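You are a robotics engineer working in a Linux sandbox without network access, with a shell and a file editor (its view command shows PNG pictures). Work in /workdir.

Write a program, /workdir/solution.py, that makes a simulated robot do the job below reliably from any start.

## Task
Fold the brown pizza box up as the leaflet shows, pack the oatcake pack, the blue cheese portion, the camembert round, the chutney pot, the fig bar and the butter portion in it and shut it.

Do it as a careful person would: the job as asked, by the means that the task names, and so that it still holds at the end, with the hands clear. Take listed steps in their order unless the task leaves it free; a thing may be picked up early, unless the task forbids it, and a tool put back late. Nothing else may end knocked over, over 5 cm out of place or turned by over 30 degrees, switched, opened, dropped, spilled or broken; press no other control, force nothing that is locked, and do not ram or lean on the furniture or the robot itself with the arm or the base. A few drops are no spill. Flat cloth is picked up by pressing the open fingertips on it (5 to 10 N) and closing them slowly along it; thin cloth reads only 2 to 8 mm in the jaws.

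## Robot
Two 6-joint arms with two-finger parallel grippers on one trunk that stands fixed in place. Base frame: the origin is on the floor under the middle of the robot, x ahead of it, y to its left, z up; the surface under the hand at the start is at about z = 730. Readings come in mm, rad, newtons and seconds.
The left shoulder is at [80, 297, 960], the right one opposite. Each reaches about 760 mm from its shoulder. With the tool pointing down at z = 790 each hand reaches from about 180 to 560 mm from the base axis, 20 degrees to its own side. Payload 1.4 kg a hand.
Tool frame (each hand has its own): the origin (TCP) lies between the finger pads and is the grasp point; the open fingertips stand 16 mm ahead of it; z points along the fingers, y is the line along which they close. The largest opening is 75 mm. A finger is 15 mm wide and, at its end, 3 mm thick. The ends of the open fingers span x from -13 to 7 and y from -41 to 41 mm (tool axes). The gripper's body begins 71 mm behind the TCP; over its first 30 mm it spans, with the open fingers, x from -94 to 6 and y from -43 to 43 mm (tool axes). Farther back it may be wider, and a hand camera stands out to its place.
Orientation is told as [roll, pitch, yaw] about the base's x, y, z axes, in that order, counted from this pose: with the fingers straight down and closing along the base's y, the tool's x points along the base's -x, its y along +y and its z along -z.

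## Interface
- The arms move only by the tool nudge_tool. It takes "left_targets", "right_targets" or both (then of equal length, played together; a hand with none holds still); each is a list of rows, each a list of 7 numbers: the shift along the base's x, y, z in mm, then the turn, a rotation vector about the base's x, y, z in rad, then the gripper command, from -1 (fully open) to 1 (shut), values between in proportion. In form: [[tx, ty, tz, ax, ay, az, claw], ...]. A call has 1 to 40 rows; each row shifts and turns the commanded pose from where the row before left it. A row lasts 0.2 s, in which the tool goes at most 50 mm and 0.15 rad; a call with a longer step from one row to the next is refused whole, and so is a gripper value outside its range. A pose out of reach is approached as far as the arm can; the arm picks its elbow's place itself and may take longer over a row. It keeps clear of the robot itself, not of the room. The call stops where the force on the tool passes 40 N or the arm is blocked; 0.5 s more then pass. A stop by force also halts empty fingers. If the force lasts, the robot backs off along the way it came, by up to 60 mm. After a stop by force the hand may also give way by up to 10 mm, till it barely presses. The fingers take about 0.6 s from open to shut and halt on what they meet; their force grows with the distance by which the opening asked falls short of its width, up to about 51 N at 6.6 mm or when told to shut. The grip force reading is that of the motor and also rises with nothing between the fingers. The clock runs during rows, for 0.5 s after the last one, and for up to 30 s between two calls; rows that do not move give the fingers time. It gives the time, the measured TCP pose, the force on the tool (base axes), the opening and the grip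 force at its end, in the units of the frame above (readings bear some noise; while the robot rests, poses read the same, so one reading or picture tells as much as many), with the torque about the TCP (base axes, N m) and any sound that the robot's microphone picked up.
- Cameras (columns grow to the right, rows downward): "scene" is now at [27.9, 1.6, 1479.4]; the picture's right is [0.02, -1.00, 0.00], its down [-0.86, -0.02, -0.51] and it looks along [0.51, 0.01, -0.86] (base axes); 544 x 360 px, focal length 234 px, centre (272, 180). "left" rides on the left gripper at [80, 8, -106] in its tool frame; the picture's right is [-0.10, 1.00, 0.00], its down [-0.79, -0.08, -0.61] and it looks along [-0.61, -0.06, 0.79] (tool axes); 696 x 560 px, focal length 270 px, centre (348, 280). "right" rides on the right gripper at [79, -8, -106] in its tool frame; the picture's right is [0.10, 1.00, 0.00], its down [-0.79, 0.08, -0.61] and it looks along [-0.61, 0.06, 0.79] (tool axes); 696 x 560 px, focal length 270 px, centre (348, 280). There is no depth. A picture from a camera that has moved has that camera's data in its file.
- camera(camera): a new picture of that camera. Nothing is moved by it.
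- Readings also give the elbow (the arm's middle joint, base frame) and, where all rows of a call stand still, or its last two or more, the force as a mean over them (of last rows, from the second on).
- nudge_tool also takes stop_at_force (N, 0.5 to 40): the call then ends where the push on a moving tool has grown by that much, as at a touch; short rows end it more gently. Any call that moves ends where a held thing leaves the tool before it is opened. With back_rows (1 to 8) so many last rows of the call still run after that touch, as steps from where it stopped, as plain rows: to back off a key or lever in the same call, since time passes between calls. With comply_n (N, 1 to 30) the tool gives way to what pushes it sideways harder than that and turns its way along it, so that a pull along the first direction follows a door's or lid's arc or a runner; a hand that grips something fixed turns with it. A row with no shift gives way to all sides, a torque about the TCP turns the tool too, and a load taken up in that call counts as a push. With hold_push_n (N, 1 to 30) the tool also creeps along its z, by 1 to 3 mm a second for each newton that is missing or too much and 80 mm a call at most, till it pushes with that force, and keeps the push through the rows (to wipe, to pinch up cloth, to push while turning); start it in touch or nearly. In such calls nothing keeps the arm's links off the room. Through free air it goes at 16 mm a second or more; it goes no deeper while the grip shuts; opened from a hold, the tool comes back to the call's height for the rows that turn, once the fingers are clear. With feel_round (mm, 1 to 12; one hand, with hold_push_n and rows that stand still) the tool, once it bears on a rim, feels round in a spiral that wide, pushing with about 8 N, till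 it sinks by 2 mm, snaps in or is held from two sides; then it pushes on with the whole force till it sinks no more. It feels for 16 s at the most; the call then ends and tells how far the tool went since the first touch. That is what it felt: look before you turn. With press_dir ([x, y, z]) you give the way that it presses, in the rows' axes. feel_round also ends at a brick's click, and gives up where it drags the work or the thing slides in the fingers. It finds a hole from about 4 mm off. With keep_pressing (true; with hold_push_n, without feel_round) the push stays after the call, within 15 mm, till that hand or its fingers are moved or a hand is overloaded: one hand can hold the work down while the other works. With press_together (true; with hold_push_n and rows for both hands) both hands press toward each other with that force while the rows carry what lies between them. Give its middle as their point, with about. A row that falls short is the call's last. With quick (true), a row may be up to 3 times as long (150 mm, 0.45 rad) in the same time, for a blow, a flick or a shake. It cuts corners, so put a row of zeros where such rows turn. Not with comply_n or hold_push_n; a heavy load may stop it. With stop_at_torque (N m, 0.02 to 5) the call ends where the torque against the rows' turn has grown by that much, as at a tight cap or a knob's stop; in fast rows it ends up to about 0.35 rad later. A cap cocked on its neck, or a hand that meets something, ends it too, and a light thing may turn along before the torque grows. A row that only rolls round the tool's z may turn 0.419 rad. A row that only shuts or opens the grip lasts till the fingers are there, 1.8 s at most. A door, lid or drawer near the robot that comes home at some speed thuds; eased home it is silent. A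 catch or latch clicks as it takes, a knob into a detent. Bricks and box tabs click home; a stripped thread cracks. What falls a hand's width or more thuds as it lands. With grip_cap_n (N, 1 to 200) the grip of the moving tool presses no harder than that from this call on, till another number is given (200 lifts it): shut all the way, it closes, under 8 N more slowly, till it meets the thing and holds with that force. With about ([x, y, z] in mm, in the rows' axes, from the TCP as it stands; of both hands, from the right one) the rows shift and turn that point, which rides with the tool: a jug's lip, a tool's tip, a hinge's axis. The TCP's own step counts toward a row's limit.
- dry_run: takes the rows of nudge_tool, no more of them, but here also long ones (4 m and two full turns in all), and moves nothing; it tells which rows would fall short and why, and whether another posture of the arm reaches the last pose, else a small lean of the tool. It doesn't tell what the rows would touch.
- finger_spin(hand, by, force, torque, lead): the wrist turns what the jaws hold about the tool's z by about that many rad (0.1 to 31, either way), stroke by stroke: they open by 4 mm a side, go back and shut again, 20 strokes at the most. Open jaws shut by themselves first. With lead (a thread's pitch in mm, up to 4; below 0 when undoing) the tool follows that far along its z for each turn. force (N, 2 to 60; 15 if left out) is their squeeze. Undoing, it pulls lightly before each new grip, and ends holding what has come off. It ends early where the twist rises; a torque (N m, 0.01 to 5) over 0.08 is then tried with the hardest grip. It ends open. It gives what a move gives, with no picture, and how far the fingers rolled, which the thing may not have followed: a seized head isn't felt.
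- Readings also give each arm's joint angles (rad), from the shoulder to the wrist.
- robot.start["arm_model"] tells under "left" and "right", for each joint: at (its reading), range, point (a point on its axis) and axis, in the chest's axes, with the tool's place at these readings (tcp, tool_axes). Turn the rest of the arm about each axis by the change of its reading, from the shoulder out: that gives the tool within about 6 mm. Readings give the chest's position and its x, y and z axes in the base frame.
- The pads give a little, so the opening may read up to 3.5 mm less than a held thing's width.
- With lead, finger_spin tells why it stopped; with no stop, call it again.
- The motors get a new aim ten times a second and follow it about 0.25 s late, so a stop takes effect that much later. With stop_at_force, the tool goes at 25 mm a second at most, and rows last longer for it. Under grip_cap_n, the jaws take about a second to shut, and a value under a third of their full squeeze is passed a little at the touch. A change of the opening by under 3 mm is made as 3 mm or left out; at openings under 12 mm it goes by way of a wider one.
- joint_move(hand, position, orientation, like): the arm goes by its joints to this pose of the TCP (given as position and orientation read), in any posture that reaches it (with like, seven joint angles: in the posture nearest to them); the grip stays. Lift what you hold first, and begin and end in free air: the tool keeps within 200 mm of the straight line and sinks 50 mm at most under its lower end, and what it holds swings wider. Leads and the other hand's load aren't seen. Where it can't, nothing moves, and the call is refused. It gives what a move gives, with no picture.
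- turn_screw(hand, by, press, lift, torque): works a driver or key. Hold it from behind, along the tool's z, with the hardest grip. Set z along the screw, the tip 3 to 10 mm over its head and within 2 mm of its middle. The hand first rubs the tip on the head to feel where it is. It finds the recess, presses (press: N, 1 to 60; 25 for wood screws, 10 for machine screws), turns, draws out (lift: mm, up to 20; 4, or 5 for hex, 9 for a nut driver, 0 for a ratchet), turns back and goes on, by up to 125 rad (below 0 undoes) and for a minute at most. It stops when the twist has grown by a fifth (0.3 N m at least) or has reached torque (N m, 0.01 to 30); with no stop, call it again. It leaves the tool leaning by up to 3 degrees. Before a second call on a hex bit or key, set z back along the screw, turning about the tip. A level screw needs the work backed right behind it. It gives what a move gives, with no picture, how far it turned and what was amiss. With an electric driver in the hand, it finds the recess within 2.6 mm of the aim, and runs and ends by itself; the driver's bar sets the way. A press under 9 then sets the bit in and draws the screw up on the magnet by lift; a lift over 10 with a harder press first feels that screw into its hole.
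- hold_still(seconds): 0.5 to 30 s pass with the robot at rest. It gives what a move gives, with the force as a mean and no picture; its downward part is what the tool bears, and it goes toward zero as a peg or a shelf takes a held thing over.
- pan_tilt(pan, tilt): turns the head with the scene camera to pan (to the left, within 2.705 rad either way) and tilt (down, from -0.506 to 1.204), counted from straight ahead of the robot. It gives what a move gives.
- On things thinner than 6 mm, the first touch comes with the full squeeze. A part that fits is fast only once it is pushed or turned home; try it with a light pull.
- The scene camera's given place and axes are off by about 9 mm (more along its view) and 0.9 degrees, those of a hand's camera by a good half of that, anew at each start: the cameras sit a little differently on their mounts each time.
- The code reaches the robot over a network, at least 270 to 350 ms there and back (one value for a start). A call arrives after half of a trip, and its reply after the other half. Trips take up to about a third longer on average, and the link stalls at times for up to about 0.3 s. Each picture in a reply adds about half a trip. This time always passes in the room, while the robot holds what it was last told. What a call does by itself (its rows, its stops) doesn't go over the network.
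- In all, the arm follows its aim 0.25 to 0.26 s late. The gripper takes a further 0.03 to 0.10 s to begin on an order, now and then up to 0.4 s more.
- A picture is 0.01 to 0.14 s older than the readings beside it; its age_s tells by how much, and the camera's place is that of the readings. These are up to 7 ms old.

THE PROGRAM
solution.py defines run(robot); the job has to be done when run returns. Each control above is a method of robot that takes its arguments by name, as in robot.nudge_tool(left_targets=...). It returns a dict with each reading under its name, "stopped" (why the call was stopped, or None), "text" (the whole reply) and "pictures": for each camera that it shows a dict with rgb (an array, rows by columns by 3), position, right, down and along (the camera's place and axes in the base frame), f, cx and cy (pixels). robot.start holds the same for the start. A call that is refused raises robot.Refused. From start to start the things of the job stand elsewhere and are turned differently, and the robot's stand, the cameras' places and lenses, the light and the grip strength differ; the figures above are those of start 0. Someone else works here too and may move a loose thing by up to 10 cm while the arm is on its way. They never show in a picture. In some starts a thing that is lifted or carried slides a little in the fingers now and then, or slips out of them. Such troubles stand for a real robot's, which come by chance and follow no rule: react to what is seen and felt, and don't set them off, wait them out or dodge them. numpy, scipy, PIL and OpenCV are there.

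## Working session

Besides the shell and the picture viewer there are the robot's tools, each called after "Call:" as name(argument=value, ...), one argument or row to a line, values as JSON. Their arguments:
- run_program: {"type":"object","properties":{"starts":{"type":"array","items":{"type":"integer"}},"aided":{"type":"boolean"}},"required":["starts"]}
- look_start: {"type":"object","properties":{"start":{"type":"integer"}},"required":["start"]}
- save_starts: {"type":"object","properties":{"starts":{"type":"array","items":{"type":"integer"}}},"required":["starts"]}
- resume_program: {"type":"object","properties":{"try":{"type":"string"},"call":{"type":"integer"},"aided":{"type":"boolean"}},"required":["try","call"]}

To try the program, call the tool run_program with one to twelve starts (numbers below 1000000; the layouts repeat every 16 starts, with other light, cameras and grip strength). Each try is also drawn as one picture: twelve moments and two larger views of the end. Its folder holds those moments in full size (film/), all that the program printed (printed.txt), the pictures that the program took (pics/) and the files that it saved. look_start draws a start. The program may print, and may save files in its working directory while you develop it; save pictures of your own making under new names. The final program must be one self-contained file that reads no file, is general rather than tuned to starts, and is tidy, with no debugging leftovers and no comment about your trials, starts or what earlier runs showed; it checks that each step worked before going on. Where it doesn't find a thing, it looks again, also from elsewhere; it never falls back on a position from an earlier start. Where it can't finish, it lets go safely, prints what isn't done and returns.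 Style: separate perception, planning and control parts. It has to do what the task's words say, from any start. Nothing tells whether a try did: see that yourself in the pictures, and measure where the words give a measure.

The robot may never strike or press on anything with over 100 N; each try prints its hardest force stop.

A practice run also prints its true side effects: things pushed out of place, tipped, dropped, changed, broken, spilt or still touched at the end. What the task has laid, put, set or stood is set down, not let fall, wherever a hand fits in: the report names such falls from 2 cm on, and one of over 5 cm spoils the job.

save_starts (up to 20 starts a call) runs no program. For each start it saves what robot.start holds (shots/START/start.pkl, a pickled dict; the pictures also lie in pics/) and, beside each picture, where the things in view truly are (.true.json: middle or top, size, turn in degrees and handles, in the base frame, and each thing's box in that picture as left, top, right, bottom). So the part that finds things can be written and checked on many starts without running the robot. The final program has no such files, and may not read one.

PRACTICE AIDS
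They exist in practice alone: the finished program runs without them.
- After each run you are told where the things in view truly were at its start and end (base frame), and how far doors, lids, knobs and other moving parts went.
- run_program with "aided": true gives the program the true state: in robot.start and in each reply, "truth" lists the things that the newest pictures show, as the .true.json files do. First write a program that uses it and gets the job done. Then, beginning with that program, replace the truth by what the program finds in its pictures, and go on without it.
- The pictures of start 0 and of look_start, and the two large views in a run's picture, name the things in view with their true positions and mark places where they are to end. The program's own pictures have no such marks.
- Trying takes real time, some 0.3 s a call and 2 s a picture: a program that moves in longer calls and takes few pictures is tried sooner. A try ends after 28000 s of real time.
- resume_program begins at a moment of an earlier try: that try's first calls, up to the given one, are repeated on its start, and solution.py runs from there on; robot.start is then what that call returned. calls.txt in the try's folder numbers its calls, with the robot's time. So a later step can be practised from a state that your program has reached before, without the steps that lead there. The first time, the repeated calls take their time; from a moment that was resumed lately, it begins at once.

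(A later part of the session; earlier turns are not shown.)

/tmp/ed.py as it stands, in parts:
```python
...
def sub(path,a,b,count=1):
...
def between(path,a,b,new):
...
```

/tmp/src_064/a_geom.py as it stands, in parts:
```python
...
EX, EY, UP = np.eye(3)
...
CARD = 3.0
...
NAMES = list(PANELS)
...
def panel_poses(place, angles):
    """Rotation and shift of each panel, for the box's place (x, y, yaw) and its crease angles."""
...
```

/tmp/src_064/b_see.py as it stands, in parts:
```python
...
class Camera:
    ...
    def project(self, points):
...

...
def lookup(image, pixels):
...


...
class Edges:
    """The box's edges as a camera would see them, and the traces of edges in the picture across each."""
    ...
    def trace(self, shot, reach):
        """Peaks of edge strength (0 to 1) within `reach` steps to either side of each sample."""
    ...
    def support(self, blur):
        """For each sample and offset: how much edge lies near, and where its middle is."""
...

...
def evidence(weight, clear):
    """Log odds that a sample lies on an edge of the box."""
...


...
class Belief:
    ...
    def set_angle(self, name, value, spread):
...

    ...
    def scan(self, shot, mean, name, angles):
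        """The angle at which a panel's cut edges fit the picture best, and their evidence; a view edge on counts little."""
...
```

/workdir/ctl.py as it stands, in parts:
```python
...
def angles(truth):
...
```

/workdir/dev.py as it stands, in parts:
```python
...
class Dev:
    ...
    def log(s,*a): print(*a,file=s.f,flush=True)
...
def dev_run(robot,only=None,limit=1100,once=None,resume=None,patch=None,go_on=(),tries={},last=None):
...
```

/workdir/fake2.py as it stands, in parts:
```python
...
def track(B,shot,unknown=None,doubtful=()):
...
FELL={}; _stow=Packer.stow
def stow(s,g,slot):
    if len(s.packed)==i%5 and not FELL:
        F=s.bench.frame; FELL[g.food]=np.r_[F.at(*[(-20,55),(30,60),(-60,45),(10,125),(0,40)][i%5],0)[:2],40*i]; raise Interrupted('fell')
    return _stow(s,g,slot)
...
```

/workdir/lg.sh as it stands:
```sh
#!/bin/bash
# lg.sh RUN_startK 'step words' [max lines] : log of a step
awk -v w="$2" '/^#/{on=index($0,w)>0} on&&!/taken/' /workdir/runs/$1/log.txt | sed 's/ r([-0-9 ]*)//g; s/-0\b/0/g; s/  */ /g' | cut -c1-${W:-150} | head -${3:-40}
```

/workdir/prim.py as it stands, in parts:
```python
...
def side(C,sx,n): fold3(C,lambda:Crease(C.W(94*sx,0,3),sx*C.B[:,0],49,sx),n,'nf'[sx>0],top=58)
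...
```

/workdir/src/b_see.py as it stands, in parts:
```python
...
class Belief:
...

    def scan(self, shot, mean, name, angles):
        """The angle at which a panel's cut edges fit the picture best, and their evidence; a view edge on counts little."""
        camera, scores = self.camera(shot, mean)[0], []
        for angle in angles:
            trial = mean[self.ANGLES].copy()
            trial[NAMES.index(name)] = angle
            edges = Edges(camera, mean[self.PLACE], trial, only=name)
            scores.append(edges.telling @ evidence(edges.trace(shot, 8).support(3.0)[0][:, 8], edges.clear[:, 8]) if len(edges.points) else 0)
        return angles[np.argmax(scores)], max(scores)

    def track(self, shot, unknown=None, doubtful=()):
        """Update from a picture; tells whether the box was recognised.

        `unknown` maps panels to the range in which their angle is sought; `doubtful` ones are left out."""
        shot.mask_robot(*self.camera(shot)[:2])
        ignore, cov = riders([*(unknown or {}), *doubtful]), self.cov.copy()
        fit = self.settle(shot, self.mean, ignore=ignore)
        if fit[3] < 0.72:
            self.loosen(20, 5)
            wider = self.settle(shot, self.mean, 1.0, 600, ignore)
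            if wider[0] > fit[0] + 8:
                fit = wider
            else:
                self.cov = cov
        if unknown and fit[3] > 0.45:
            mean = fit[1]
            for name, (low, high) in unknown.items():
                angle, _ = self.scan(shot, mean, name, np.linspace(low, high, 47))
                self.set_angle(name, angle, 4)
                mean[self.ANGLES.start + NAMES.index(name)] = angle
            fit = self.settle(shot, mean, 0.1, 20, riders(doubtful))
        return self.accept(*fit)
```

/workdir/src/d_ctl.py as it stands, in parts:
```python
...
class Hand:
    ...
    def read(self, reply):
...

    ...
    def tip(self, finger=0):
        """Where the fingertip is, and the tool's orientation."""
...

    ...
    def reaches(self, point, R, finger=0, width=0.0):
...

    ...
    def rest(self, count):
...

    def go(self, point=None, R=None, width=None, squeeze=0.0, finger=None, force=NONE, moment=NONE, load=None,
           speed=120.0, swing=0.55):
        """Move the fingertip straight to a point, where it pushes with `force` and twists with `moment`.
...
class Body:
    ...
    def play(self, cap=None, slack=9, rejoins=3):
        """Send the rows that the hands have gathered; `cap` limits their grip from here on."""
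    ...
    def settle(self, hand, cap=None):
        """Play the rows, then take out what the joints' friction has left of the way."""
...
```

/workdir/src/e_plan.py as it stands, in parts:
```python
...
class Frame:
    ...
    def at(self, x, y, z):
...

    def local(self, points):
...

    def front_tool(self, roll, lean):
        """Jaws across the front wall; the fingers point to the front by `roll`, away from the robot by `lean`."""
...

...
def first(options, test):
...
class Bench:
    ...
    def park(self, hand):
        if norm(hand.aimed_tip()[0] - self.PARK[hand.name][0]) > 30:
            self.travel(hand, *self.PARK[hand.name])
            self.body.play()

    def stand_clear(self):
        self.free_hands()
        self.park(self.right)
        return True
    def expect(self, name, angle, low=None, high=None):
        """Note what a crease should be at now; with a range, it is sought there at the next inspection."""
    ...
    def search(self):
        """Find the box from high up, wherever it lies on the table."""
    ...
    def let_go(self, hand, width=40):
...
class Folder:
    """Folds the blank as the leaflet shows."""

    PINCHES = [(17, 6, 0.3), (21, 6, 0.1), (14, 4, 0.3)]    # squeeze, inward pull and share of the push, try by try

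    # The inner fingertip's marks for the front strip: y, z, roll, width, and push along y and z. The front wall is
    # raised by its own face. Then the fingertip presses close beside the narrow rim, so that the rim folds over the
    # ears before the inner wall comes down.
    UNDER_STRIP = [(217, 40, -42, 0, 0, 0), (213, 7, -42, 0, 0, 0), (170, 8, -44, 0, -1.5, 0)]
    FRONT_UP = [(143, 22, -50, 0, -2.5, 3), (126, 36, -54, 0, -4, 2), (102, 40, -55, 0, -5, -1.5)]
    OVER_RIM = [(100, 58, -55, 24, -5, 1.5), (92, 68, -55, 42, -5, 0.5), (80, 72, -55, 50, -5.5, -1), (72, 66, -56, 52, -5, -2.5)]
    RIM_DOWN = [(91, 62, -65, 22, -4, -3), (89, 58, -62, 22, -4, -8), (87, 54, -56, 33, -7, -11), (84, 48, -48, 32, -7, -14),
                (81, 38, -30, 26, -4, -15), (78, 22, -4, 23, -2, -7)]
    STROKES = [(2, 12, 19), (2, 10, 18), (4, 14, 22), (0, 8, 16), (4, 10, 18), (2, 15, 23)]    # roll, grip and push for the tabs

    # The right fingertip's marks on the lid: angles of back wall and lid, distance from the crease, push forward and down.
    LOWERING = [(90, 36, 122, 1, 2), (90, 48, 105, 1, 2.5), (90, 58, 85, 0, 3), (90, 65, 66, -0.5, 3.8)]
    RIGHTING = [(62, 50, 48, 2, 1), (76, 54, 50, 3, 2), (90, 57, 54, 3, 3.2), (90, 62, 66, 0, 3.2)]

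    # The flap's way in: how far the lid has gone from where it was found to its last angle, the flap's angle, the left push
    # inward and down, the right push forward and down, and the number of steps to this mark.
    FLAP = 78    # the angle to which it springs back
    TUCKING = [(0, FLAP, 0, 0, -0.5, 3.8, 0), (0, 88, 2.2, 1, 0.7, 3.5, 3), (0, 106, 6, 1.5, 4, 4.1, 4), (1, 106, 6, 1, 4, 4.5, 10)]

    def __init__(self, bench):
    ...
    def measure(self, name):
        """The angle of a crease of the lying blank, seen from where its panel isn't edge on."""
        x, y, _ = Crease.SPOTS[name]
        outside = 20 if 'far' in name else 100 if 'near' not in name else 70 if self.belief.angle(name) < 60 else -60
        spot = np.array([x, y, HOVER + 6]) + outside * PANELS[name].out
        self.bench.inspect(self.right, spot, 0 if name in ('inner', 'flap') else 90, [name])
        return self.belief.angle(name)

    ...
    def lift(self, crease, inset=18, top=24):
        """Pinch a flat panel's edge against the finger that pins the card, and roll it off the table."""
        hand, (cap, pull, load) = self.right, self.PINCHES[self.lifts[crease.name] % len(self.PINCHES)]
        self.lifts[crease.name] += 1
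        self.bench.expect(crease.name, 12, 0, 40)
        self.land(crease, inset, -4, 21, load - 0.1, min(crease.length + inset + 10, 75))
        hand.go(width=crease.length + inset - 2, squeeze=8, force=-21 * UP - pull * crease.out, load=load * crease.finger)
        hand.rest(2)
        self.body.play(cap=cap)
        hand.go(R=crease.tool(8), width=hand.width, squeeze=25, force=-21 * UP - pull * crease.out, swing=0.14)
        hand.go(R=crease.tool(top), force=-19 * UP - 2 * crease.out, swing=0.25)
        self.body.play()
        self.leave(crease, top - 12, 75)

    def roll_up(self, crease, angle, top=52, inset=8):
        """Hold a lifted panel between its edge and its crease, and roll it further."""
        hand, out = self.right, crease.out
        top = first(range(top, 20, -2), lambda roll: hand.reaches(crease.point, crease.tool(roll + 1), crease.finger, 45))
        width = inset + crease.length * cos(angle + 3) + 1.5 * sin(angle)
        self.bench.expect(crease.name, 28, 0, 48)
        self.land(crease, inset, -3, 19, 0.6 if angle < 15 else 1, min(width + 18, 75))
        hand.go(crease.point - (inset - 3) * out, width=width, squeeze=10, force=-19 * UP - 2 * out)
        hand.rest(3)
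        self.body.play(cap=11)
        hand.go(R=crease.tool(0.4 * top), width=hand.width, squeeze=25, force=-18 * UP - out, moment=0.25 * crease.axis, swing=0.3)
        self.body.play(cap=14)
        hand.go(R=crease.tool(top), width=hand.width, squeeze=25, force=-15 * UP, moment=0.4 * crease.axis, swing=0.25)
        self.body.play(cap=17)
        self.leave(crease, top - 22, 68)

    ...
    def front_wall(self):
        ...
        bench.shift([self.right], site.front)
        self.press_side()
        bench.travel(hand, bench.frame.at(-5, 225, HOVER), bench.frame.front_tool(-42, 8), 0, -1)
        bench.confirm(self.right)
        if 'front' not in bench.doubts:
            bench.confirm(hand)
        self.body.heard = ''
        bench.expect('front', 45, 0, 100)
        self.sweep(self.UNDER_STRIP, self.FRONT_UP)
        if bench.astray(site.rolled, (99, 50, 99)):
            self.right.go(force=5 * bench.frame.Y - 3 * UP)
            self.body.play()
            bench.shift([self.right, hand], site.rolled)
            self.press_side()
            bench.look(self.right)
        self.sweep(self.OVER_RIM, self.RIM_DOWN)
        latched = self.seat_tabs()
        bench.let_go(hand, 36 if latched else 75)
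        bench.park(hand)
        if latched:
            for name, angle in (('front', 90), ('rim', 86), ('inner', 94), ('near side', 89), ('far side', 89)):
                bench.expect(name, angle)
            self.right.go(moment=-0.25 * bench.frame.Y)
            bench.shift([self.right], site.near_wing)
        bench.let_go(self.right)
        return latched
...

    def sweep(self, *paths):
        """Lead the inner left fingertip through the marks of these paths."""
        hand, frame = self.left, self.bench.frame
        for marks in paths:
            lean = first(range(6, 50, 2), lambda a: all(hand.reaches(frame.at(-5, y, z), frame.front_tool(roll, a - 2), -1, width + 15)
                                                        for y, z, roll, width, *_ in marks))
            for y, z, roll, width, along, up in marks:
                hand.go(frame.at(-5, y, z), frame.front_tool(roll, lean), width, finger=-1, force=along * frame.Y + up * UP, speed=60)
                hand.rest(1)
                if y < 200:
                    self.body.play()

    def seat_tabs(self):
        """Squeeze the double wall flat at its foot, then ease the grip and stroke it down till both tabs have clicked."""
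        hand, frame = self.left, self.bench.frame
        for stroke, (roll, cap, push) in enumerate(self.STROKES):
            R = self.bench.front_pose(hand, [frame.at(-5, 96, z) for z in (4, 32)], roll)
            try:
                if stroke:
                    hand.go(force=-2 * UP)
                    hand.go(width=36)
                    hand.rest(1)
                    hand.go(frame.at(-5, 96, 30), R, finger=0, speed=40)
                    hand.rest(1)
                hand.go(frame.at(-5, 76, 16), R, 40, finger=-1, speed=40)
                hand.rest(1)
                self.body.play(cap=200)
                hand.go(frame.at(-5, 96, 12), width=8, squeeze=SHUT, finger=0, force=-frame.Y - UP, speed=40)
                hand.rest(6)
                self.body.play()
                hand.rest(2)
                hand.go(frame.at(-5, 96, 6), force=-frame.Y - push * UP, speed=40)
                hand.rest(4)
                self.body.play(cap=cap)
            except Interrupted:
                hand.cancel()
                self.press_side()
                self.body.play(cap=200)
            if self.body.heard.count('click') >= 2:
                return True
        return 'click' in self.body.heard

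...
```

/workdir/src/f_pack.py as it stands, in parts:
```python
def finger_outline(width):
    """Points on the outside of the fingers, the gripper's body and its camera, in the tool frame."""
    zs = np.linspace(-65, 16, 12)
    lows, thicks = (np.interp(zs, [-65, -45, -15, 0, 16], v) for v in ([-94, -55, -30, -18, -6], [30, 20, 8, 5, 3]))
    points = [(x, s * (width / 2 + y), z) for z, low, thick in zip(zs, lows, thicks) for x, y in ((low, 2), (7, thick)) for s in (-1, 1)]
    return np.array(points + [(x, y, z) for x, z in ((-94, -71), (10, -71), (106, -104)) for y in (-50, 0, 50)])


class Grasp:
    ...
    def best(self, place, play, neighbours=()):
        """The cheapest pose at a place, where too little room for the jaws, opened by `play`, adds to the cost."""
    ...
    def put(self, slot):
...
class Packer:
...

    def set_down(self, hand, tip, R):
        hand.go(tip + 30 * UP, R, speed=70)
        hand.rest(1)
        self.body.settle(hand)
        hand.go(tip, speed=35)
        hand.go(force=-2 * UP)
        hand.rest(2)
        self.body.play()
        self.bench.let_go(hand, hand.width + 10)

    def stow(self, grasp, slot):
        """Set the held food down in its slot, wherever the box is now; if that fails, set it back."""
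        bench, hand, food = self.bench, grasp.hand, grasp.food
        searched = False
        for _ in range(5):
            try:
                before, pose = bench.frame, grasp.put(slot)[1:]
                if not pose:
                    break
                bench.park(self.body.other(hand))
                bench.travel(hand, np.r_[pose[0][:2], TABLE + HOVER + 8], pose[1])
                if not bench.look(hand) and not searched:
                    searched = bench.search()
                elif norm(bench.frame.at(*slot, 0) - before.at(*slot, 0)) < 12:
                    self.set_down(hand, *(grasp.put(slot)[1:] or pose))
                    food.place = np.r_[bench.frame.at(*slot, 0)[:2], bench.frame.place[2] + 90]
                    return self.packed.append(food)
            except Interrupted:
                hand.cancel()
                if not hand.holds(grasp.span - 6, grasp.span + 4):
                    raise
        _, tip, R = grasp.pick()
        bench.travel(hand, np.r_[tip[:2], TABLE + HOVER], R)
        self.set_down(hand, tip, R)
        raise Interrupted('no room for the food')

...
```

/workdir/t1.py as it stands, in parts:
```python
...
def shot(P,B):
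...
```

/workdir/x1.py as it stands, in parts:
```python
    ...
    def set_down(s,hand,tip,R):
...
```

```bash
cd /workdir; sed -n 1,164p src/a_geom.py; grep -h "> stow" runs/06[347]_start*/log.txt | grep -o "left L. p[0-9]*\|right L. p[0-9]*" | sort | uniq -c
```

```text
"""Fold the pizza box, pack the six foods in it and shut it.

Parts: geometry (arms and box), perception (pictures to estimates), control (estimates to rows for
the arms) and planning (the leaflet's steps, each one checked before the next).
Units are mm, N and degrees, except for joint angles and rotation vectors (rad).
"""
import copy
import re
from contextlib import suppress
from types import SimpleNamespace

import cv2
import numpy as np
from scipy.ndimage import gaussian_filter1d, uniform_filter1d
from scipy.optimize import linear_sum_assignment
from scipy.spatial.transform import Rotation

# ====================================================================================== geometry

TABLE = 730.0
EX, EY, UP = np.eye(3)
DOWN_POSE = np.diag([-1.0, 1.0, -1.0])
JOINTS = [0, 1, 3, 4, 5, 6]
rad, deg, norm = np.radians, np.degrees, np.linalg.norm


def sin(angle):
    return np.sin(rad(angle))


def cos(angle):
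    return np.cos(rad(angle))


def unit(v):
    return np.asarray(v, float) / max(norm(v), 1e-9)


def cross(a, b):
    return np.stack([a[..., 1] * b[..., 2] - a[..., 2] * b[..., 1],
                     a[..., 2] * b[..., 0] - a[..., 0] * b[..., 2],
                     a[..., 0] * b[..., 1] - a[..., 1] * b[..., 0]], -1)


def spin(vector):
    """Rotation matrix of a rotation vector."""
    return cv2.Rodrigues(np.asarray(vector, float))[0]


def turn(axis, angle):
    return spin(unit(axis) * rad(angle))


def turn_between(start, end):
    return cv2.Rodrigues(end @ start.T)[0][:, 0]


def tool_axes(along, closing):
    """Tool orientation with the fingers pointing `along` and closing along `closing`."""
    z = unit(along)
    y = unit(closing - z * (closing @ z))
    return np.c_[cross(y, z), y, z]


def upright(yaw):
    """Fingers straight down; the hand's camera looks toward the heading `yaw`."""
    return turn(UP, yaw) @ DOWN_POSE


def tip_offset(finger, width):
    """A fingertip in the tool frame: finger is -1 or 1, or 0 for the middle between both."""
    return np.array([0, finger * width / 2, 16.0])


class Arm:
    """Kinematics of one arm, from the model that the robot gives."""

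    def __init__(self, start, name):
        model, chest = start['arm_model'][name], np.array(start['chest position'])
        self.home = np.array(model['at'])[JOINTS]
        self.low, self.high = np.array(model['range'])[JOINTS].T
        self.points = np.array(model['point'])[JOINTS] + chest
        self.axes = np.array([unit(a) for a in np.array(model['axis'])[JOINTS]])
        self.tcp = np.array(model['tcp']) + chest
        self.tool = Rotation.from_matrix(np.array(model['tool_axes']).T).as_matrix()
        self.middle = np.array([400, 280 * np.sign(self.points[0, 1]), 860.0])

    def moved(self, tilt, shift):
        """The same arm, tilted about the middle of its work space and shifted."""
        arm, R = copy.copy(self), spin(tilt)
        arm.points, arm.tcp = ((p - self.middle) @ R.T + self.middle + shift for p in (self.points, self.tcp))
        arm.axes, arm.tool = self.axes @ R.T, R @ self.tool
        return arm

    def chain(self, q):
        """TCP position and orientation, and a point and the axis of each joint."""
        R, shift, points, axes = np.eye(3), np.zeros(3), np.empty((6, 3)), np.empty((6, 3))
        for i, (point, axis) in enumerate(zip(self.points, self.axes)):
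            points[i], axes[i] = R @ point + shift, R @ axis
            R = R @ spin(axis * (q[i] - self.home[i]))
            shift = points[i] - R @ point
        return R @ self.tcp + shift, R @ self.tool, points, axes

    def pose(self, q):
        return self.chain(q)[:2]

    def follow(self, p, R, q, margin=0.0):
        """Joint angles near q for the pose, and how far they fall short of it."""
        scale = np.array([1, 1, 1, 150, 150, 150.0])
        before = np.inf
        for _ in range(30):
            at, facing, points, axes = self.chain(q)
            error = np.r_[p - at, turn_between(facing, R)] * scale
            if norm(error) < 0.02 or abs(norm(error) / before - 1) < 0.005:
                break
            before = norm(error)
            J = np.vstack([cross(axes, at - points).T, axes.T]) * scale[:, None]
            step = np.linalg.solve(J.T @ J + 25 * np.eye(6), J.T @ error)
            q = np.clip(q + step * min(1, 0.4 / abs(step).max()), self.low + margin, self.high - margin)
        return q, norm(error)

    def solve(self, p, R, margin=0.0):
        """Joint angles for the pose, or None."""
        bearing = np.arctan2(*(p + R @ [-44, 0, -130] - self.points[0])[1::-1])
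        heading = np.arctan2(-R[1, 0] - R[0, 1], R[1, 1] - R[0, 0])
        roll = (bearing - heading + np.pi) % (2 * np.pi) - np.pi
        side = np.sign(self.axes[0, 2])
        q, short = self.follow(p, R, np.array([side * bearing, 0.8, 1.4, 0.8, 1.57, side * np.clip(roll, -2, 2)]), margin)
        return q if short < 0.1 else None

    def gravity(self, q):
        """Joint torques from the arm's own weight, N m."""
        p, R, points, axes = self.chain(q)
        centres = np.array([(points[1] + points[2]) / 2, (points[2] + points[3]) / 2,
                            (points[3] + points[4]) / 2, points[5], p + R @ [-30, 0, -80]])
        weights = 9.81e-3 * np.array([1.4, 1.0, 0.45, 0.4, 0.75]) * (np.arange(2, 7) > np.arange(6)[:, None])
        levers = cross(centres - points[:, None], -UP) * axes[:, None]
        return (levers.sum(2) * weights).sum(1)

    def spheres(self, q, width):
        """The arm and gripper as spheres: rows of x, y, z, radius."""
        p, R, points, axes = self.chain(q)
        along = np.linspace(0, 1, 7)[:, None]
        wrist = points[5] + axes[5] * ((points[4] - points[5]) @ axes[5])
        motor = unit(points[4] - wrist)
        links = np.r_[points[1] + (points[2] - points[1]) * along, points[2] + (points[3] - points[2]) * along,
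                      [wrist, wrist + 45 * motor, (wrist + points[3]) / 2 + 40 * motor]]
        hand = [(-44, 0, -125, 34), (-44, 0, -90, 34), (92, 0, -118, 24), (45, 0, -130, 14), (0, 0, -135, 14)]
        for s in (-1, 1):
            hand += [(-70, 35 * s, -87, 25), (-15, 35 * s, -87, 25)]
            hand += [(x, s * (width / 2 + y), z, r) for x, y, z, r in
                     ((0, 0, 8, 9), (-8, 2, -12, 16), (-20, 5, -40, 26), (-60, 12, -60, 20), (-15, 12, -60, 20))]
        hand = np.array(hand)
        return np.r_[np.c_[links, [45] * 14 + [38] * 3], np.c_[p + hand[:, :3] @ R.T, hand[:, 3]]]


# The blank, flat, in the box frame: origin under the middle of the base, Y toward the front wall,
# X away from the robot. A panel's outline begins and ends on its crease.
CARD = 3.0


def mirrored(half):
    return half + [(-x, y) for x, y in half[::-1]]

      5 left L0 p15
     13 left L0 p25
      3 left L0 p33
     62 left L1 p15
     60 left L1 p25
      9 left L1 p33
      7 left L1 p41
      1 left L1 p50
     32 right L1 p15
      7 right L1 p25
      1 right L1 p50
```

```bash
cd /workdir; rm -rf /tmp/src_067; cp -r src /tmp/src_067; cat /tmp/ed.py; cat > /tmp/e1.py <<'E'
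exec(open('/tmp/ed.py').read())
between(S,"    def scan(self","    def track(self",'''    def scan(self, shot, mean, name, angles):
        """The angle at which a panel's cut edges fit the picture best.

        A view edge on counts little, and so does a line that hasn't the card's warm colour on its inner side."""
        camera, scores = self.camera(shot, mean)[0], []
        warmth = np.log((shot.smooth[..., 0] + 4) / (shot.smooth[..., 2] + 4))
        turns, shifts = panel_poses(mean[self.PLACE], mean[self.ANGLES])
        pixels = camera.project(np.array([(x, y, CARD) for x in range(-70, 71, 20) for y in range(-310, 90, 20)]) @ turns[0].T + shifts[0])[0]
        card = lookup(warmth, pixels)[lookup(shot.clear, pixels) > 0.5]
        warmth = np.exp(-(np.minimum(warmth - (np.median(card) if len(card) else 0), 0) / 0.2) ** 2)
        for angle in angles:
            trial = mean[self.ANGLES].copy()
            trial[NAMES.index(name)] = angle
            edges = Edges(camera, mean[self.PLACE], trial, only=name)
            scores.append(0)
            if len(edges.points):
                weight = edges.trace(shot, 8).support(3.0)[0][:, 8] * lookup(warmth, edges.pixels - 4 * edges.normal)
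                scores[-1] = edges.telling @ evidence(weight, edges.clear[:, 8])
        return angles[np.argmax(scores)]

''')
sub(S,'''                angle, _ = self.scan(shot, mean, name, np.linspace(low, high, 47))''','''                angle = self.scan(shot, mean, name, np.arange(low, high + 1.0, 1.25))''')
sub(P,"""outside = 20 if 'far' in name else 100 if 'near' not in name else 70 if self.belief.angle(name) < 60 else -60""","""outside = 20 if 'far' in name else -60 if 'near' in name else 100""")
sub(P,"self.bench.expect(crease.name, 28, 0, 48)","self.bench.expect(crease.name, 28, 0, 72)")
sub(P,"self.bench.expect(crease.name, 12, 0, 40)","self.bench.expect(crease.name, 12, 0, 72 if self.lifts[crease.name] > 2 else 40)")
between(P,"    # The inner fingertip's marks for the front strip","    STROKES",'''    # The inner fingertip's marks for the front strip: y, z, roll, width, and push along y and z. The front wall is
    # raised by its own face, let spring back and met again with open jaws. Then the fingertip presses close beside
    # the narrow rim, so that the rim folds over the ears before the inner wall comes down.
    UNDER_STRIP = [(217, 40, -42, 0, 0, 0), (213, 7, -42, 0, 0, 0), (170, 8, -44, 0, -1.5, 0)]
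    FRONT_UP = [(143, 22, -50, 0, -2.5, 3), (126, 36, -54, 0, -4, 2), (102, 40, -55, 0, -5, -1.5)]
    AGAIN = [(135, 42, -55, 0, 0, 0), (162, 46, -55, 0, 0, 0), (166, 64, -55, 50, 0, 0), (128, 66, -55, 50, -1.5, 0), (96, 66, -55, 50, -4, -0.5)]
    OVER_RIM = [(80, 70, -55, 50, -5.5, -1), (72, 66, -56, 52, -5, -2.5)]
    TO_HINGE = (91, 62, -65, 22, -4, -3)
    ON_RIM = [(89, 58, -62, 22, -4, -8), (87, 54, -56, 33, -7, -11)]
    RIM_DOWN = [(85, 48, -48, 28, -4.5, -15), (85, 46, -48, 26, -3, -19), (85, 44, -48, 26, -2, -22)]
    INNER_DOWN = [(81, 38, -30, 26, -4, -15), (78, 22, -4, 23, -2, -7)]
''')
sub(P,"self.sweep(self.UNDER_STRIP, self.FRONT_UP)","self.sweep(self.UNDER_STRIP + self.FRONT_UP + self.AGAIN)")
sub(P,'''        self.sweep(self.OVER_RIM, self.RIM_DOWN)
        latched = self.seat_tabs()
''','''        latched = self.fold_rim() and self.seat_tabs()
''')
between(P,"    def sweep(self","    def seat_tabs",'''    def sweep(self, marks, rise=0):
        """Lead the inner left fingertip through these marks; gives the y and z at which it ends."""
        hand, frame = self.left, self.bench.frame
        lean = first(range(6, 50, 2), lambda a: all(hand.reaches(frame.at(-5, y, z), frame.front_tool(roll, a - 2), -1, width + 15)
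                                                    for y, z, roll, width, *_ in marks))
        for y, z, roll, width, along, up in marks:
            hand.go(frame.at(-5, y, z + rise), frame.front_tool(roll, lean), width, finger=-1, force=along * frame.Y + up * UP, speed=60)
            hand.rest(1)
            if y < 200:
                self.body.play()
        return frame.local(hand.tip(-1)[0])[1:]

    def fold_rim(self):
        """Fold rim and inner wall over; tells whether the jaws end astride the double wall."""
        sunk = max(self.bench.frame.local(self.left.tip(-1)[0])[2] - 78, 0)
        for rise in (0, 5, 10):
            self.sweep(self.OVER_RIM, -sunk)
            if self.sweep([self.TO_HINGE], rise)[1] > 59:
                break
        self.sweep(self.ON_RIM)
        for mark in self.RIM_DOWN:
            if self.sweep([mark])[1] < 46:
                break
        y, z = self.sweep(self.INNER_DOWN)
        return y < 88 and z < 36

''')
sub(P,'''                self.body.play()
                hand.rest(2)
                hand.go(frame.at(-5, 96, 6)''','''                self.body.play()
                if frame.local(hand.tip()[0])[1] > 115:
                    return False
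                hand.rest(2)
                hand.go(frame.at(-5, 96, 6)''')
sub(K,"((-94, -71), (10, -71), (106, -104))","((-94, -71), (10, -71), (70, -102), (106, -104), (114, -135))")
between(K,"    def set_down(self","    def stow(",'''    def lower(self, hand, tip, R):
        """Bring the held food down to the floor; tells whether it got there."""
        hand.go(tip + 30 * UP, R, speed=70)
        hand.rest(1)
        self.body.settle(hand)
        hand.go(tip, speed=35)
        hand.go(force=-2 * UP)
        hand.rest(2)
        self.body.play()
        return hand.tip()[0][2] < tip[2] + 12

''')
sub(K,'''                    self.set_down(hand, *(grasp.put(slot)[1:] or pose))
''','''                    if not self.lower(hand, *(grasp.put(slot)[1:] or pose)):
                        break
                    bench.let_go(hand, hand.width + 10)
''')
sub(K,'''        self.set_down(hand, tip, R)
''','''        self.lower(hand, tip, R)
        bench.let_go(hand, hand.width + 10)
''')
E
python3 /tmp/e1.py; grep -n "set_down\|scan(" -r src dev*.py x1.py fake.py 2>/dev/null | head; cat mk.sh mb.sh fk.sh; cat dev.py | head -120
```

```text
import re
def sub(path,a,b,count=1):
    s=open(path).read(); assert s.count(a)>=1,(path,a[:60]); assert count!=1 or s.count(a)==1,('many',a[:60]); open(path,'w').write(s.replace(a,b))
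def between(path,a,b,new):
    s=open(path).read(); i=s.index(a); j=len(s) if b is None else s.index(b,i+1); open(path,'w').write(s[:i]+new+s[j:])
G,S,F,C,P,K=['/workdir/src/'+n for n in('a_geom.py','b_see.py','c_food.py','d_ctl.py','e_plan.py','f_pack.py')]
src/b_see.py:367:    def scan(self, shot, mean, name, angles):
src/b_see.py:404:                angle = self.scan(shot, mean, name, np.arange(low, high + 1.0, 1.25))
x1.py:6:    put,done=Packer.set_down,[]
x1.py:7:    def set_down(s,hand,tip,R):
x1.py:11:    Packer.set_down=set_down
#!/bin/bash
# mk.sh 'args of dev_run' [extra files]  |  mk.sh final
cd /workdir
if [ "$1" == final ]; then cat src/*.py > solution.py; else (cat src/*.py dev.py $2; printf "def run(robot): dev_run(robot,$1)\n") > solution.py; fi
#!/bin/bash
# mb.sh : dev build that runs batch() of x1.py
cd /workdir; (cat src/*.py dev.py x1.py; echo "def run(robot): batch(robot)") > solution.py
#!/bin/bash
cd /workdir; echo "$@" | tr ' ' '\n' | xargs -P2 -I{} sh -c 'OMP_NUM_THREADS=1 python3 fake2.py {} >/tmp/fk{}.out 2>&1'
for i in "$@"; do echo "== $i $(tail -c 200 /tmp/fk$i.out | tr '\n' ' ') $(tail -1 /tmp/fake/start$i/log.txt | cut -c1-24)"; awk '/^#/{s=$0} /^ >/{o=$0} /!!|INTERR/{k=s o $1 $2; sub(/ n=.*cpu=[0-9]*/,"",k); if(!(k in seen)){seen[k]=1; t=s; sub(/ n=.*/,"",t); print t,o,$0}}' /tmp/fake/start$i/log.txt | cut -c1-190 | head -${N:-8}; done


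# ------------------------------------------------------------------ development harness (not part of the program)
import os, pickle, time, functools, traceback
TN={'right side':'near side','left side':'far side','right front ear':'near front ear','left front ear':'far front ear','right back ear':'near back ear','left back ear':'far back ear','front wall':'front','wall top':'rim','inner wall':'inner','back wall':'back','lid':'lid','lid flap':'flap','right lid wing':'near wing','left lid wing':'far wing'}
SH={n:''.join(w[0] for w in n.split()).upper() if ' ' in n else n for n in NAMES}
ints=lambda v:' '.join(f'{x:.0f}' for x in v)
class Dev:
    def __init__(s,robot):
        s.robot=robot; s.start=robot.start; s.Refused=robot.Refused; s.n=0; s.t=0; s.A={n:0. for n in NAMES}; s.shown=dict(s.A); s.box=None; s.live=set(); s.tilt=0; s.T={}; s.f=open('log.txt','w'); s.shots=[]; s.points={}; s.bench=None; s.note(robot.start); s.fits=[]
    def log(s,*a): print(*a,file=s.f,flush=True)
    def note(s,r):
        s.t=r.get('time_s',s.t)
        if r.get('truth'): s.live={TN.get(t['name'].replace('brown pizza box ','')) for t in r['truth']}
        for t in r.get('truth') or []:
            n=t['name'].replace('brown pizza box ',''); s.T[t['name']]=t
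            if n in TN: s.A[TN[n]]=t['now']
            if t['name']=='brown pizza box': s.box=np.r_[t['centre'][:2],t['yaw']%360-180]; s.tilt=t['tilt']
    def truth(s):
        if s.box is None: return ''
        ch=[n for n in NAMES if abs(s.A[n]-s.shown[n])>1.9]; s.shown.update({n:s.A[n] for n in ch})
        return '| '+' '.join(f'{SH[n]}={s.A[n]:.0f}' for n in ch)+f' [{ints(s.box)}{" t%d"%s.tilt if s.tilt else ""}]'
    def __getattr__(s,k):
        def call(**kw):
            s.n+=1
            try: r=getattr(s.robot,k)(**kw)
            except s.Refused as e: s.log('  REFUSED',k,e); raise
            s.note(r); s.last=(k,kw)
            if r.get('stopped'): s.log('  STOP',s.n,r['stopped'][:130])
            for key,v in r.items():
                if key not in('stopped','text','time_s','chest position','chest axes','head pan, tilt','truth','pictures','arm_model','taken') and not key.startswith(('left_','right_')) and 'joints allow' not in key and not key.startswith('stop'): s.log('  EXTRA',s.n,key,str(v)[:110])
            return r
        return call
def felt(h):
    p,R,P,A=h.arm.chain(h.q); J=cross(A,h.tip(h.aim.finger)[0]-P)/1000; w=1/(FRICTION*STIFFNESS)
    return np.linalg.lstsq(J*w[:,None],STIFFNESS*(h.aim.plain+h.aim.lead*.5-h.read_joints)*w,rcond=None)[0]
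def wrap(cls,name,before=None,after=None):
    f=getattr(cls,name)
    @functools.wraps(f)
    def g(self,*a,**k):
        if before: before(self,*a,**k)
        try: r=f(self,*a,**k)
        except Interrupted as e:
            if not hasattr(e,'said'): e.said=1; D.log('  INTERRUPTED',name,str(e)[:60],[f'{t.name}:{t.lineno}' for t in traceback.extract_tb(e.__traceback__) if t.name!='g'][-4:])
            raise
        if after: after(self,r,*a,**k)
        return r
    setattr(cls,name,g)
def on_take(b,r,reply):
    k,kw=D.last; F=D.bench.frame; out=[]
    for h in b.hands:
        if h.name+'_targets' in kw or k=='hold_still' and h.aim.squeeze:
            (t,R),(g,Rg)=h.tip(h.aim.finger),h.aimed_tip(h.aim.finger)
            out.append(f"{h.name[0].upper()}({ints(F.local(t))}) e({ints((t-g)@F.R)}) r({ints(deg(turn_between(Rg,R))@F.R)}) f({ints(felt(h)@F.R)}) w{h.width:.0f} g{h.grip:.0f}")
    D.log(f'  {D.n} {D.t:.0f}s',*out,D.truth())
def on_shoot(b,shot,hand,*a):
    B=D.bench.belief; d={k:v for k,v in shot.__dict__.items() if k in('name','joints','mount','mount_axes','width','other_spheres')}
    d.update(n=D.n,pic={k:v for k,v in shot.picture.items() if k!='rgb'},mean=B.mean.copy(),cov=B.cov.astype('f4'),doubts=dict(D.bench.doubts),box=D.box,A=dict(D.A),read=hand.read_joints,foods={f.name:D.T.get(f.name) for f in D.bench.foods}); D.shots.append(d)
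def on_accept(B,ok,score,mean,cov,found):
    e='' if D.box is None else f'err({ints(mean[B.PLACE]-D.box)}) '+' '.join(f'{SH[n]}{a-D.A[n]:+.0f}' for n,a in zip(NAMES,mean[B.ANGLES]) if abs(a-D.A[n])>3.5 and n in D.live and n not in riders(D.bench.doubts))
    D.shots[-1].update(after=mean.copy(),ok=ok,score=score,found=found)
    D.log(f'  {D.n} look{len(D.shots)-1} {D.shots[-1]["name"][0]} {"ok" if ok else "REJECT"} {found:.2f}/{score:.0f} ({ints(mean[B.PLACE])})',e,D.truth())
def on_seek(f,r,shot,camera,spots):
    t=D.T.get(f.name); e='' if t is None or r[0] is None else ints(np.r_[r[0][:2]-t['centre'][:2],0 if f.round else (r[0][2]-t['yaw'])%180-90])
    D.log(f'    {f.name[:7]} {r[1]:.2f} at({"" if r[0] is None else ints(r[0])}) err({e})')
def snapshot():
    b=D.bench; keep=lambda o,skip:{k:v for k,v in o.__dict__.items() if k not in skip}
    return pickle.dumps(dict(belief=(b.belief.mean,b.belief.cov),checks=b.belief.mount_checks,hands=[keep(h,('arm','nominal')) for h in b.body.hands],foods=[(f.place,f.floor) for f in b.foods],site=b.site and b.site.__dict__,bench=keep(b,('body','left','right','belief','foods','site','persist')),
        folder=keep(D.folder,('bench','body','belief','left','right')),packed=[f.name for f in D.packer.packed],dev=(D.A,D.box,D.T)))
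def restore(S):
    b=D.bench; S=pickle.loads(S); b.belief.mean,b.belief.cov=S['belief']; b.belief.mount_checks=S.get('checks',b.belief.mount_checks); b.__dict__.update(S['bench']); D.folder.__dict__.update(S['folder']); D.A,D.box,D.T=S['dev']
    for h,d in zip(b.body.hands,S['hands']): h.__dict__.update(d)
    b.calibrate()
    for f,(p,z) in zip(b.foods,S['foods']): f.place,f.floor=p,z
    D.packer.packed=[f for f in b.foods if f.name in S['packed']]
    if S['site']: b.site=Site(*S['site']['args']); b.site.args=S['site']['args']
def dev_run(robot,only=None,limit=1100,once=None,resume=None,patch=None,go_on=(),tries={},last=None):
    global D
    D=Dev(robot); bench=D.bench=Bench(D); folder=D.folder=Folder(bench); packer=D.packer=Packer(bench); steps=job(bench,folder,packer)
    wrap(Body,'take',after=on_take); wrap(Body,'shoot',after=on_shoot); wrap(Belief,'accept',after=on_accept); wrap(Food,'seek',after=on_seek)
    wrap(Site,'__init__',after=lambda s,r,*a:(setattr(s,'args',a),D.log(' site',ints(a))))
    fmt=lambda a:getattr(a,'name',None) or (f'{a.food.name[:7]} {a.hand.name} L{a.lengthwise:d} p{a.pitch}' if isinstance(a,Grasp) else f'({ints(a)})' if isinstance(a,(np.ndarray,tuple)) else f'{a:.0f}' if isinstance(a,float) else str(a) if isinstance(a,(str,int)) else '')
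    for cls,names in((Folder,'lift roll_up bend_over pin turn_ear sweep seat_tabs hold_front tuck_flap stand_lid_up back_stop lower_lid'),(Bench,'drag carry grip_side search free_hands'),(Packer,'take stow take_stock'),(Body,'withdraw regain')):
        for n in names.split(): wrap(cls,n,before=lambda s,*a,n=n,**k:D.log(' >',n,*map(fmt,a if n not in('sweep','lower_lid') else ())))
    wrap(Folder,'measure',after=lambda s,r,n:D.log(f' = {n} {r:.0f} (true {D.A[n]:.0f}) over {s.overfolds[n]:d}'))
    wrap(Folder,'lid_angle',after=lambda s,r:D.log(f' = lid {r:.1f} (true {D.A["back"]+D.A["lid"]-89:.1f})'))
    wrap(Folder,'tuck_flap',after=lambda s,r,*a:D.log(f' = tucked {r}'))
    wrap(Folder,'is_shut',after=lambda s,r:D.log(f' = shut {r} tucked {s.tucked}'))
    sb=shadow_band
    def band(*a): r=sb(*a); D.log(' = band',r); return r
    globals()['shadow_band']=band
    if patch: patch(D)
    def staged(name,step):
        def g(self=None):
            if not any(h.rows for h in bench.body.hands): D.points[D.n]=(name,snapshot())
            if D.t>limit: raise TimeoutError
            D.log(f'# {name} n={D.n} t={D.t:.0f} cpu={time.process_time():.0f}')
            try: return step()
            except Interrupted as e:
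                if not hasattr(e,'said'): D.log('  INTERRUPTED',str(e)[:60],[f'{t.name}:{t.lineno}' for t in traceback.extract_tb(e.__traceback__) if t.name!='g'][-4:])
                raise
        g.title=name; return g
    if resume:
        D.n=resume[1]; D.points={k:v for k,v in pickle.load(open(f'/workdir/runs/{resume[0]}/points.pkl','rb')).items() if k<=D.n}; name,S=D.points[D.n]; restore(S)
        steps=steps[[s[0] for s in steps].index(name):]
    if once: steps=[(n,f,1 if any(w in n for w in once) else k) for n,f,k in steps]
    steps=[(n,f,([v for w,v in tries.items() if w in n]+[k])[0]) for n,f,k in steps]
    if go_on:
        per=bench.persist
        def persist(step,k):
            ok=per(step,k)
            if not ok: D.log('  FAILED',getattr(step,'title',''))
            if not ok and any(w in getattr(step,'title','') for w in go_on): return per(bench.stand_clear,2)
            return ok
        bench.persist=persist
    if only: steps=[s for s in steps if any(w in s[0] for w in only)]
    try:
        work(bench,[(n,staged(n,f),k) for n,f,k in steps])
        if last: last(D)
    except Exception: D.log(traceback.format_exc()); print(traceback.format_exc()[-400:])
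```

```bash
cd /workdir; cat > /tmp/e2.py <<'E'
exec(open('/tmp/ed.py').read())
sub(P,"        self.sweep(self.UNDER_STRIP + self.FRONT_UP + self.AGAIN)","        for marks in (self.UNDER_STRIP, self.FRONT_UP, self.AGAIN):\n            self.sweep(marks)")
sub('/workdir/dev.py',"turn_ear sweep seat_tabs","turn_ear fold_rim seat_tabs")
E
python3 /tmp/e2.py; cat > x1.py <<'E'
def last_looks(D):
    if D.t<1690 and D.bench.belief.angle('lid')>25:
        D.bench.belief.set_angle('lid',90,5); D.bench.belief.set_angle('back',90,3); D.bench.doubts={}
        with suppress(Interrupted): D.bench.search()
def batch(robot):
    dev_run(robot,limit=1900,tries={'roll':3,'shut':2,'raise':4},last=last_looks)
E
./mb.sh; ./fk.sh 1 3 6 9 10 0
```

```text
== 1 The box is folded, packed and shut.  # END n=423 t=1090 base=
# pack the foods  > stow oatcake right L1 p15 (0 -39)   INTERRUPTED stow fell ['stow:48']
== 3 The box is folded, packed and shut.  # END n=409 t=1042 base=
# pack the foods  > stow fig bar left L1 p15 (-51 -39)   INTERRUPTED stow fell ['stow:48']
== 6 The box is folded, packed and shut.  # END n=426 t=1090 base=
# pack the foods  > stow oatcake right L1 p33 (0 -39)   INTERRUPTED stow fell ['stow:48']
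== 9 The box is folded, packed and shut.  # END n=424 t=1079 base=
# pack the foods  > stow butter  left L1 p33 (0 33)   INTERRUPTED stow fell ['stow:48']
== 10 The box is folded, packed and shut.  # END n=425 t=1091 base=
# pack the foods  > stow oatcake right L1 p15 (51 -39)   INTERRUPTED stow fell ['stow:48']
== 0 The box is folded, packed and shut.  # END n=417 t=1067 base=
# pack the foods  > stow blue ch right L1 p15 (51 -39)   INTERRUPTED stow fell ['stow:48']
```

```bash
cd /workdir; grep '^# roll' runs/067_start153/log.txt; ./mk.sh "resume=('067_start144',157),only=['roll'],tries={'roll':1},limit=1700"; tail -1 solution.py
```

```text
# roll the front wall n=228 t=588 cpu=20
# roll the front wall n=281 t=718 cpu=21
# roll the front wall n=332 t=841 cpu=22
def run(robot): dev_run(robot,resume=('067_start144',157),only=['roll'],tries={'roll':1},limit=1700)
```

Call:
resume_program(
  try="067_start144",
  call=157,
  aided=true,
)

```text
start 144: the program ran to its end; ended at 576 s after 49 calls; force stops 0; side effects: none; picture: runs/068_start144/film.png
truly, at the start (base frame, mm): brown pizza box middle [495.0, -238.0, 731.0], turned 177.0 degrees; oatcake pack middle [366.0, 187.0, 743.0], turned -81.0 degrees; brown pizza box inside top [495.0, -240.0, 733.0], turned 177.0 degrees; blue cheese portion middle [378.0, 112.0, 742.0], turned -81.0 degrees; camembert round middle [450.0, 201.0, 743.0], turned -81.0 degrees; chutney pot middle [462.0, 127.0, 743.0], turned -81.0 degrees; fig bar middle [534.0, 216.0, 742.0], turned -81.0 degrees; butter portion middle [546.0, 141.0, 742.0], turned -81.0 degrees; brown pizza box right front ear middle [382.0, -108.0, 731.0], turned to -0.0 degrees (shut 90.0, open 0.0); brown pizza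 box right side middle [376.0, -233.0, 731.0], turned to 0.0 degrees (shut 90.0, open 0.0); brown pizza box front wall middle [501.0, -114.0, 731.0], turned to -0.0 degrees (shut 90.0, open 0.0); brown pizza box wall top middle [502.0, -87.0, 731.0], turned to -0.0 degrees (shut 90.0, open 0.0); brown pizza box inner wall middle [503.0, -59.0, 731.0], turned to 0.0 degrees (shut 90.0, open 0.0); brown pizza box right back ear middle [371.0, -356.0, 731.0], turned to 0.0 degrees (shut 90.0, open 0.0); brown pizza box left front ear middle [619.0, -119.0, 731.0], turned to -0.0 degrees (shut 90.0, open 0.0); steel tray middle [456.0, 164.0, 736.0], turned -81.0 degrees
truly, at the end (base frame, mm): brown pizza box middle [404.0, -88.0, 732.0], turned -180.0 degrees; oatcake pack middle [366.0, 187.0, 743.0], turned -81.0 degrees; brown pizza box inside top [404.0, -89.0, 733.0], turned -180.0 degrees; blue cheese portion middle [378.0, 112.0, 742.0], turned -81.0 degrees; camembert round middle [450.0, 201.0, 743.0], turned -81.0 degrees; chutney pot middle [462.0, 127.0, 743.0], turned -81.0 degrees; fig bar middle [534.0, 216.0, 742.0], turned -81.0 degrees; butter portion middle [546.0, 141.0, 742.0], turned -81.0 degrees; brown pizza box lid flap middle [407.0, -444.0, 732.0], turned to 0.0 degrees (shut 90.0, open 0.0); brown pizza box right lid wing middle [297.0, -334.0, 732.0], turned to 0.2 degrees (shut 90.0, open 0.0); steel tray middle [456.0, 164.0, 736.0], turned -81.0 degrees; brown pizza box lid middle [406.0, -330.0, 731.0], turned to 0.2 degrees (shut 90.0, open 0.0); brown pizza box left lid wing middle [515.0, -333.0, 732.0], turned to 0.1 degrees (shut 90.0, open 0.0); brown pizza box right front ear middle [339.0, 8.0, 756.0], turned to 89.6 degrees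 (shut 90.0, open 0.0); brown pizza box wall top middle [404.0, 8.0, 781.0], turned to 82.2 degrees (shut 90.0, open 0.0); brown pizza box front wall middle [404.0, 12.0, 756.0], turned to 89.5 degrees (shut 90.0, open 0.0)
truly, parts that move: brown pizza box right front ear turns from 90 (shut) to 0 (open) degrees: -0 at the start, -11.2 to 151.2 on the way, 89.6 at the end; brown pizza box right side turns from 90 (shut) to 0 (open) degrees: 0 at the start, 0 to 141.4 on the way, 90.6 at the end; brown pizza box front wall turns from 90 (shut) to 0 (open) degrees: -0 at the start, -2 to 90.7 on the way, 89.5 at the end; brown pizza box wall top turns from 90 (shut) to 0 (open) degrees: -0 at the start, -0.1 to 97.7 on the way, 82.2 at the end; brown pizza box inner wall turns from 90 (shut) to 0 (open) degrees: 0 at the start, 0 to 103.2 on the way, 96.9 at the end; brown pizza box right back ear turns from 90 (shut) to 0 (open) degrees: 0 at the start, -11.5 to 149.9 on the way, 84.3 at the end; brown pizza box left front ear turns from 90 (shut) to 0 (open) degrees: -0 at the start, -30.3 to 145.8 on the way, 89.6 at the end; brown pizza box back wall turns from 90 (shut) to 0 (open) degrees: -0 at the start, -0.4 to 0.4 on the way, -0.2 at the end
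The box is folded, packed and shut.
```

```bash
cd /workdir; W=150 ./lg.sh 068_start144 "front wall" 200 | sed -n 17,52p; ./mk.sh "resume=('067_start153',228),only=['roll'],tries={'roll':1},limit=1700"
```

```text
 171 look3 l ok 0.72/82 (398 -180 -1) err(-5 0 -1) rim+4 inner-6 | [403 -180 0]
 172 491s L(-6 172 9) e(-1 2 1) f(0 -3 -1) w0 g39 | front=5 rim=8 inner=33 [403 -180 -1]
 173 493s L(3 152 25) e(8 9 3) f(0 -8 1) w0 g39 | front=22 inner=26 [405 -183 -2]
 174 494s L(3 117 54) e(8 -9 18) f(0 -3 1) w0 g39 | front=72 rim=4 inner=21 [405 -184 -3]
 175 496s L(2 98 56) e(7 -4 16) f(0 -7 -5) w0 g40 | front=91 FFE=91 [405 -184 -3]
 176 498s L(-10 137 35) e(-5 2 -7) f(-1 2 2) w0 g39 | front=45 FFE=87 [405 -184 -3]
 177 500s L(-8 164 39) e(-3 2 -7) f(-1 2 1) w0 g39 | [405 -184 -3]
 178 502s L(-10 167 59) e(-5 1 -5) f(-1 2 1) w50 g0 | [405 -184 -3]
 179 504s L(-7 125 71) e(-2 -3 5) f(1 -1 0) w50 g0 | front=64 [405 -184 -3]
 180 505s L(-10 90 73) e(-5 -6 7) f(1 -2 0) w50 g0 | front=90 inner=25 FFE=90 [405 -184 -3]
 > fold_rim
 181 507s L(-9 76 75) e(-4 -4 5) f(0 -5 -2) w50 g0 | rim=13 inner=38 [405 -184 -3]
 182 508s L(-9 71 70) e(-4 -1 4) f(1 -6 -3) w51 g2 | rim=17 inner=47 [405 -184 -3]
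 183 510s L(-5 87 67) e(0 -4 5) f(-1 -1 -2) w22 g2 | rim=10 inner=32 NFE=93 FFE=93 [404 -187 -3]
 184 511s L(-5 86 65) e(0 -3 7) f(0 -5 -11) w23 g6 | rim=12 inner=38 [404 -187 -3]
 185 513s L(-3 80 59) e(2 -7 5) f(0 -5 -11) w34 g3 | rim=40 inner=48 [404 -187 -3]
 STOP 186 stopped in row 3 (left hand): the held thing left the tool; the commanded pose is now the measured one
 186 515s L(-3 77 48) e(2 -8 0) f(-1 -1 -14) w28 g5 | rim=96 inner=35 NFE=90 FFE=90 [404 -187 -3]
 187 517s L(-6 78 44) e(-1 -7 -4) f(-1 0 -13) w28 g4 R(-95 -47 20) e(-3 -2 -3) f(-1 3 -16) w2 g51 | [404 -187 -3]
 STOP 188 stopped in row 4 (left hand): the held thing left the tool; the commanded pose is now the measured one
 188 519s L(-3 73 34) e(2 -8 -4) f(-1 -1 -13) w26 g4 | inner=52 [404 -187 -3]
 189 522s L(-6 74 29) e(-1 -7 -9) f(-1 0 -11) w26 g5 R(-94 -47 20) e(-3 -2 -3) f(-1 3 -15) w2 g51 | rim=98 [404 -186 -3]
 190 524s L(-6 73 16) e(-1 -5 -6) f(0 -1 -5) w23 g5 | inner=61 [404 -186 -3]
 > seat_tabs
 191 525s L(-8 63 22) e(-3 -13 6) f(0 2 0) w40 g1 | front=88 rim=91 inner=47 [404 -186 -3]
 192 528s L(-8 87 21) e(-3 -9 9) f(0 0 -3) w18 g52 | front=90 rim=85 inner=77 [404 -186 -3]
 193 532s L(-9 87 19) e(-4 -9 13) f(1 -1 -23) w19 g13 | [404 -186 -3]
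 194 536s L(-6 68 24) e(-1 -8 8) f(1 1 -3) w39 g0 | front=86 rim=75 inner=68 [404 -185 -3]
 195 538s L(-8 90 22) e(-3 -6 10) f(1 -1 -5) w14 g51 | front=91 rim=73 inner=97 FFE=92 [404 -185 -3]
 196 542s L(-7 89 6) e(-2 -7 0) f(1 -1 -21) w14 g12 | rim=71 inner=103 FFE=90 [404 -185 -3]
 197 546s L(-7 78 13) e(-2 2 -3) f(0 0 0) w39 g0 | rim=78 inner=101 [404 -185 -3]
 198 549s L(-9 94 14) e(-4 -2 2) f(0 -1 -3) w9 g51 | [403 -183 -3]
 EXTRA 199 heard click, click
 199 552s L(-10 92 5) e(-5 -4 -1) f(0 -1 -24) w10 g15 | rim=82 inner=98 [403 -183 -3]
 200 556s L(-7 103 61) e(-2 7 -15) f(-1 0 7) w36 g0 | [403 -183 -3]
 > regain left
```

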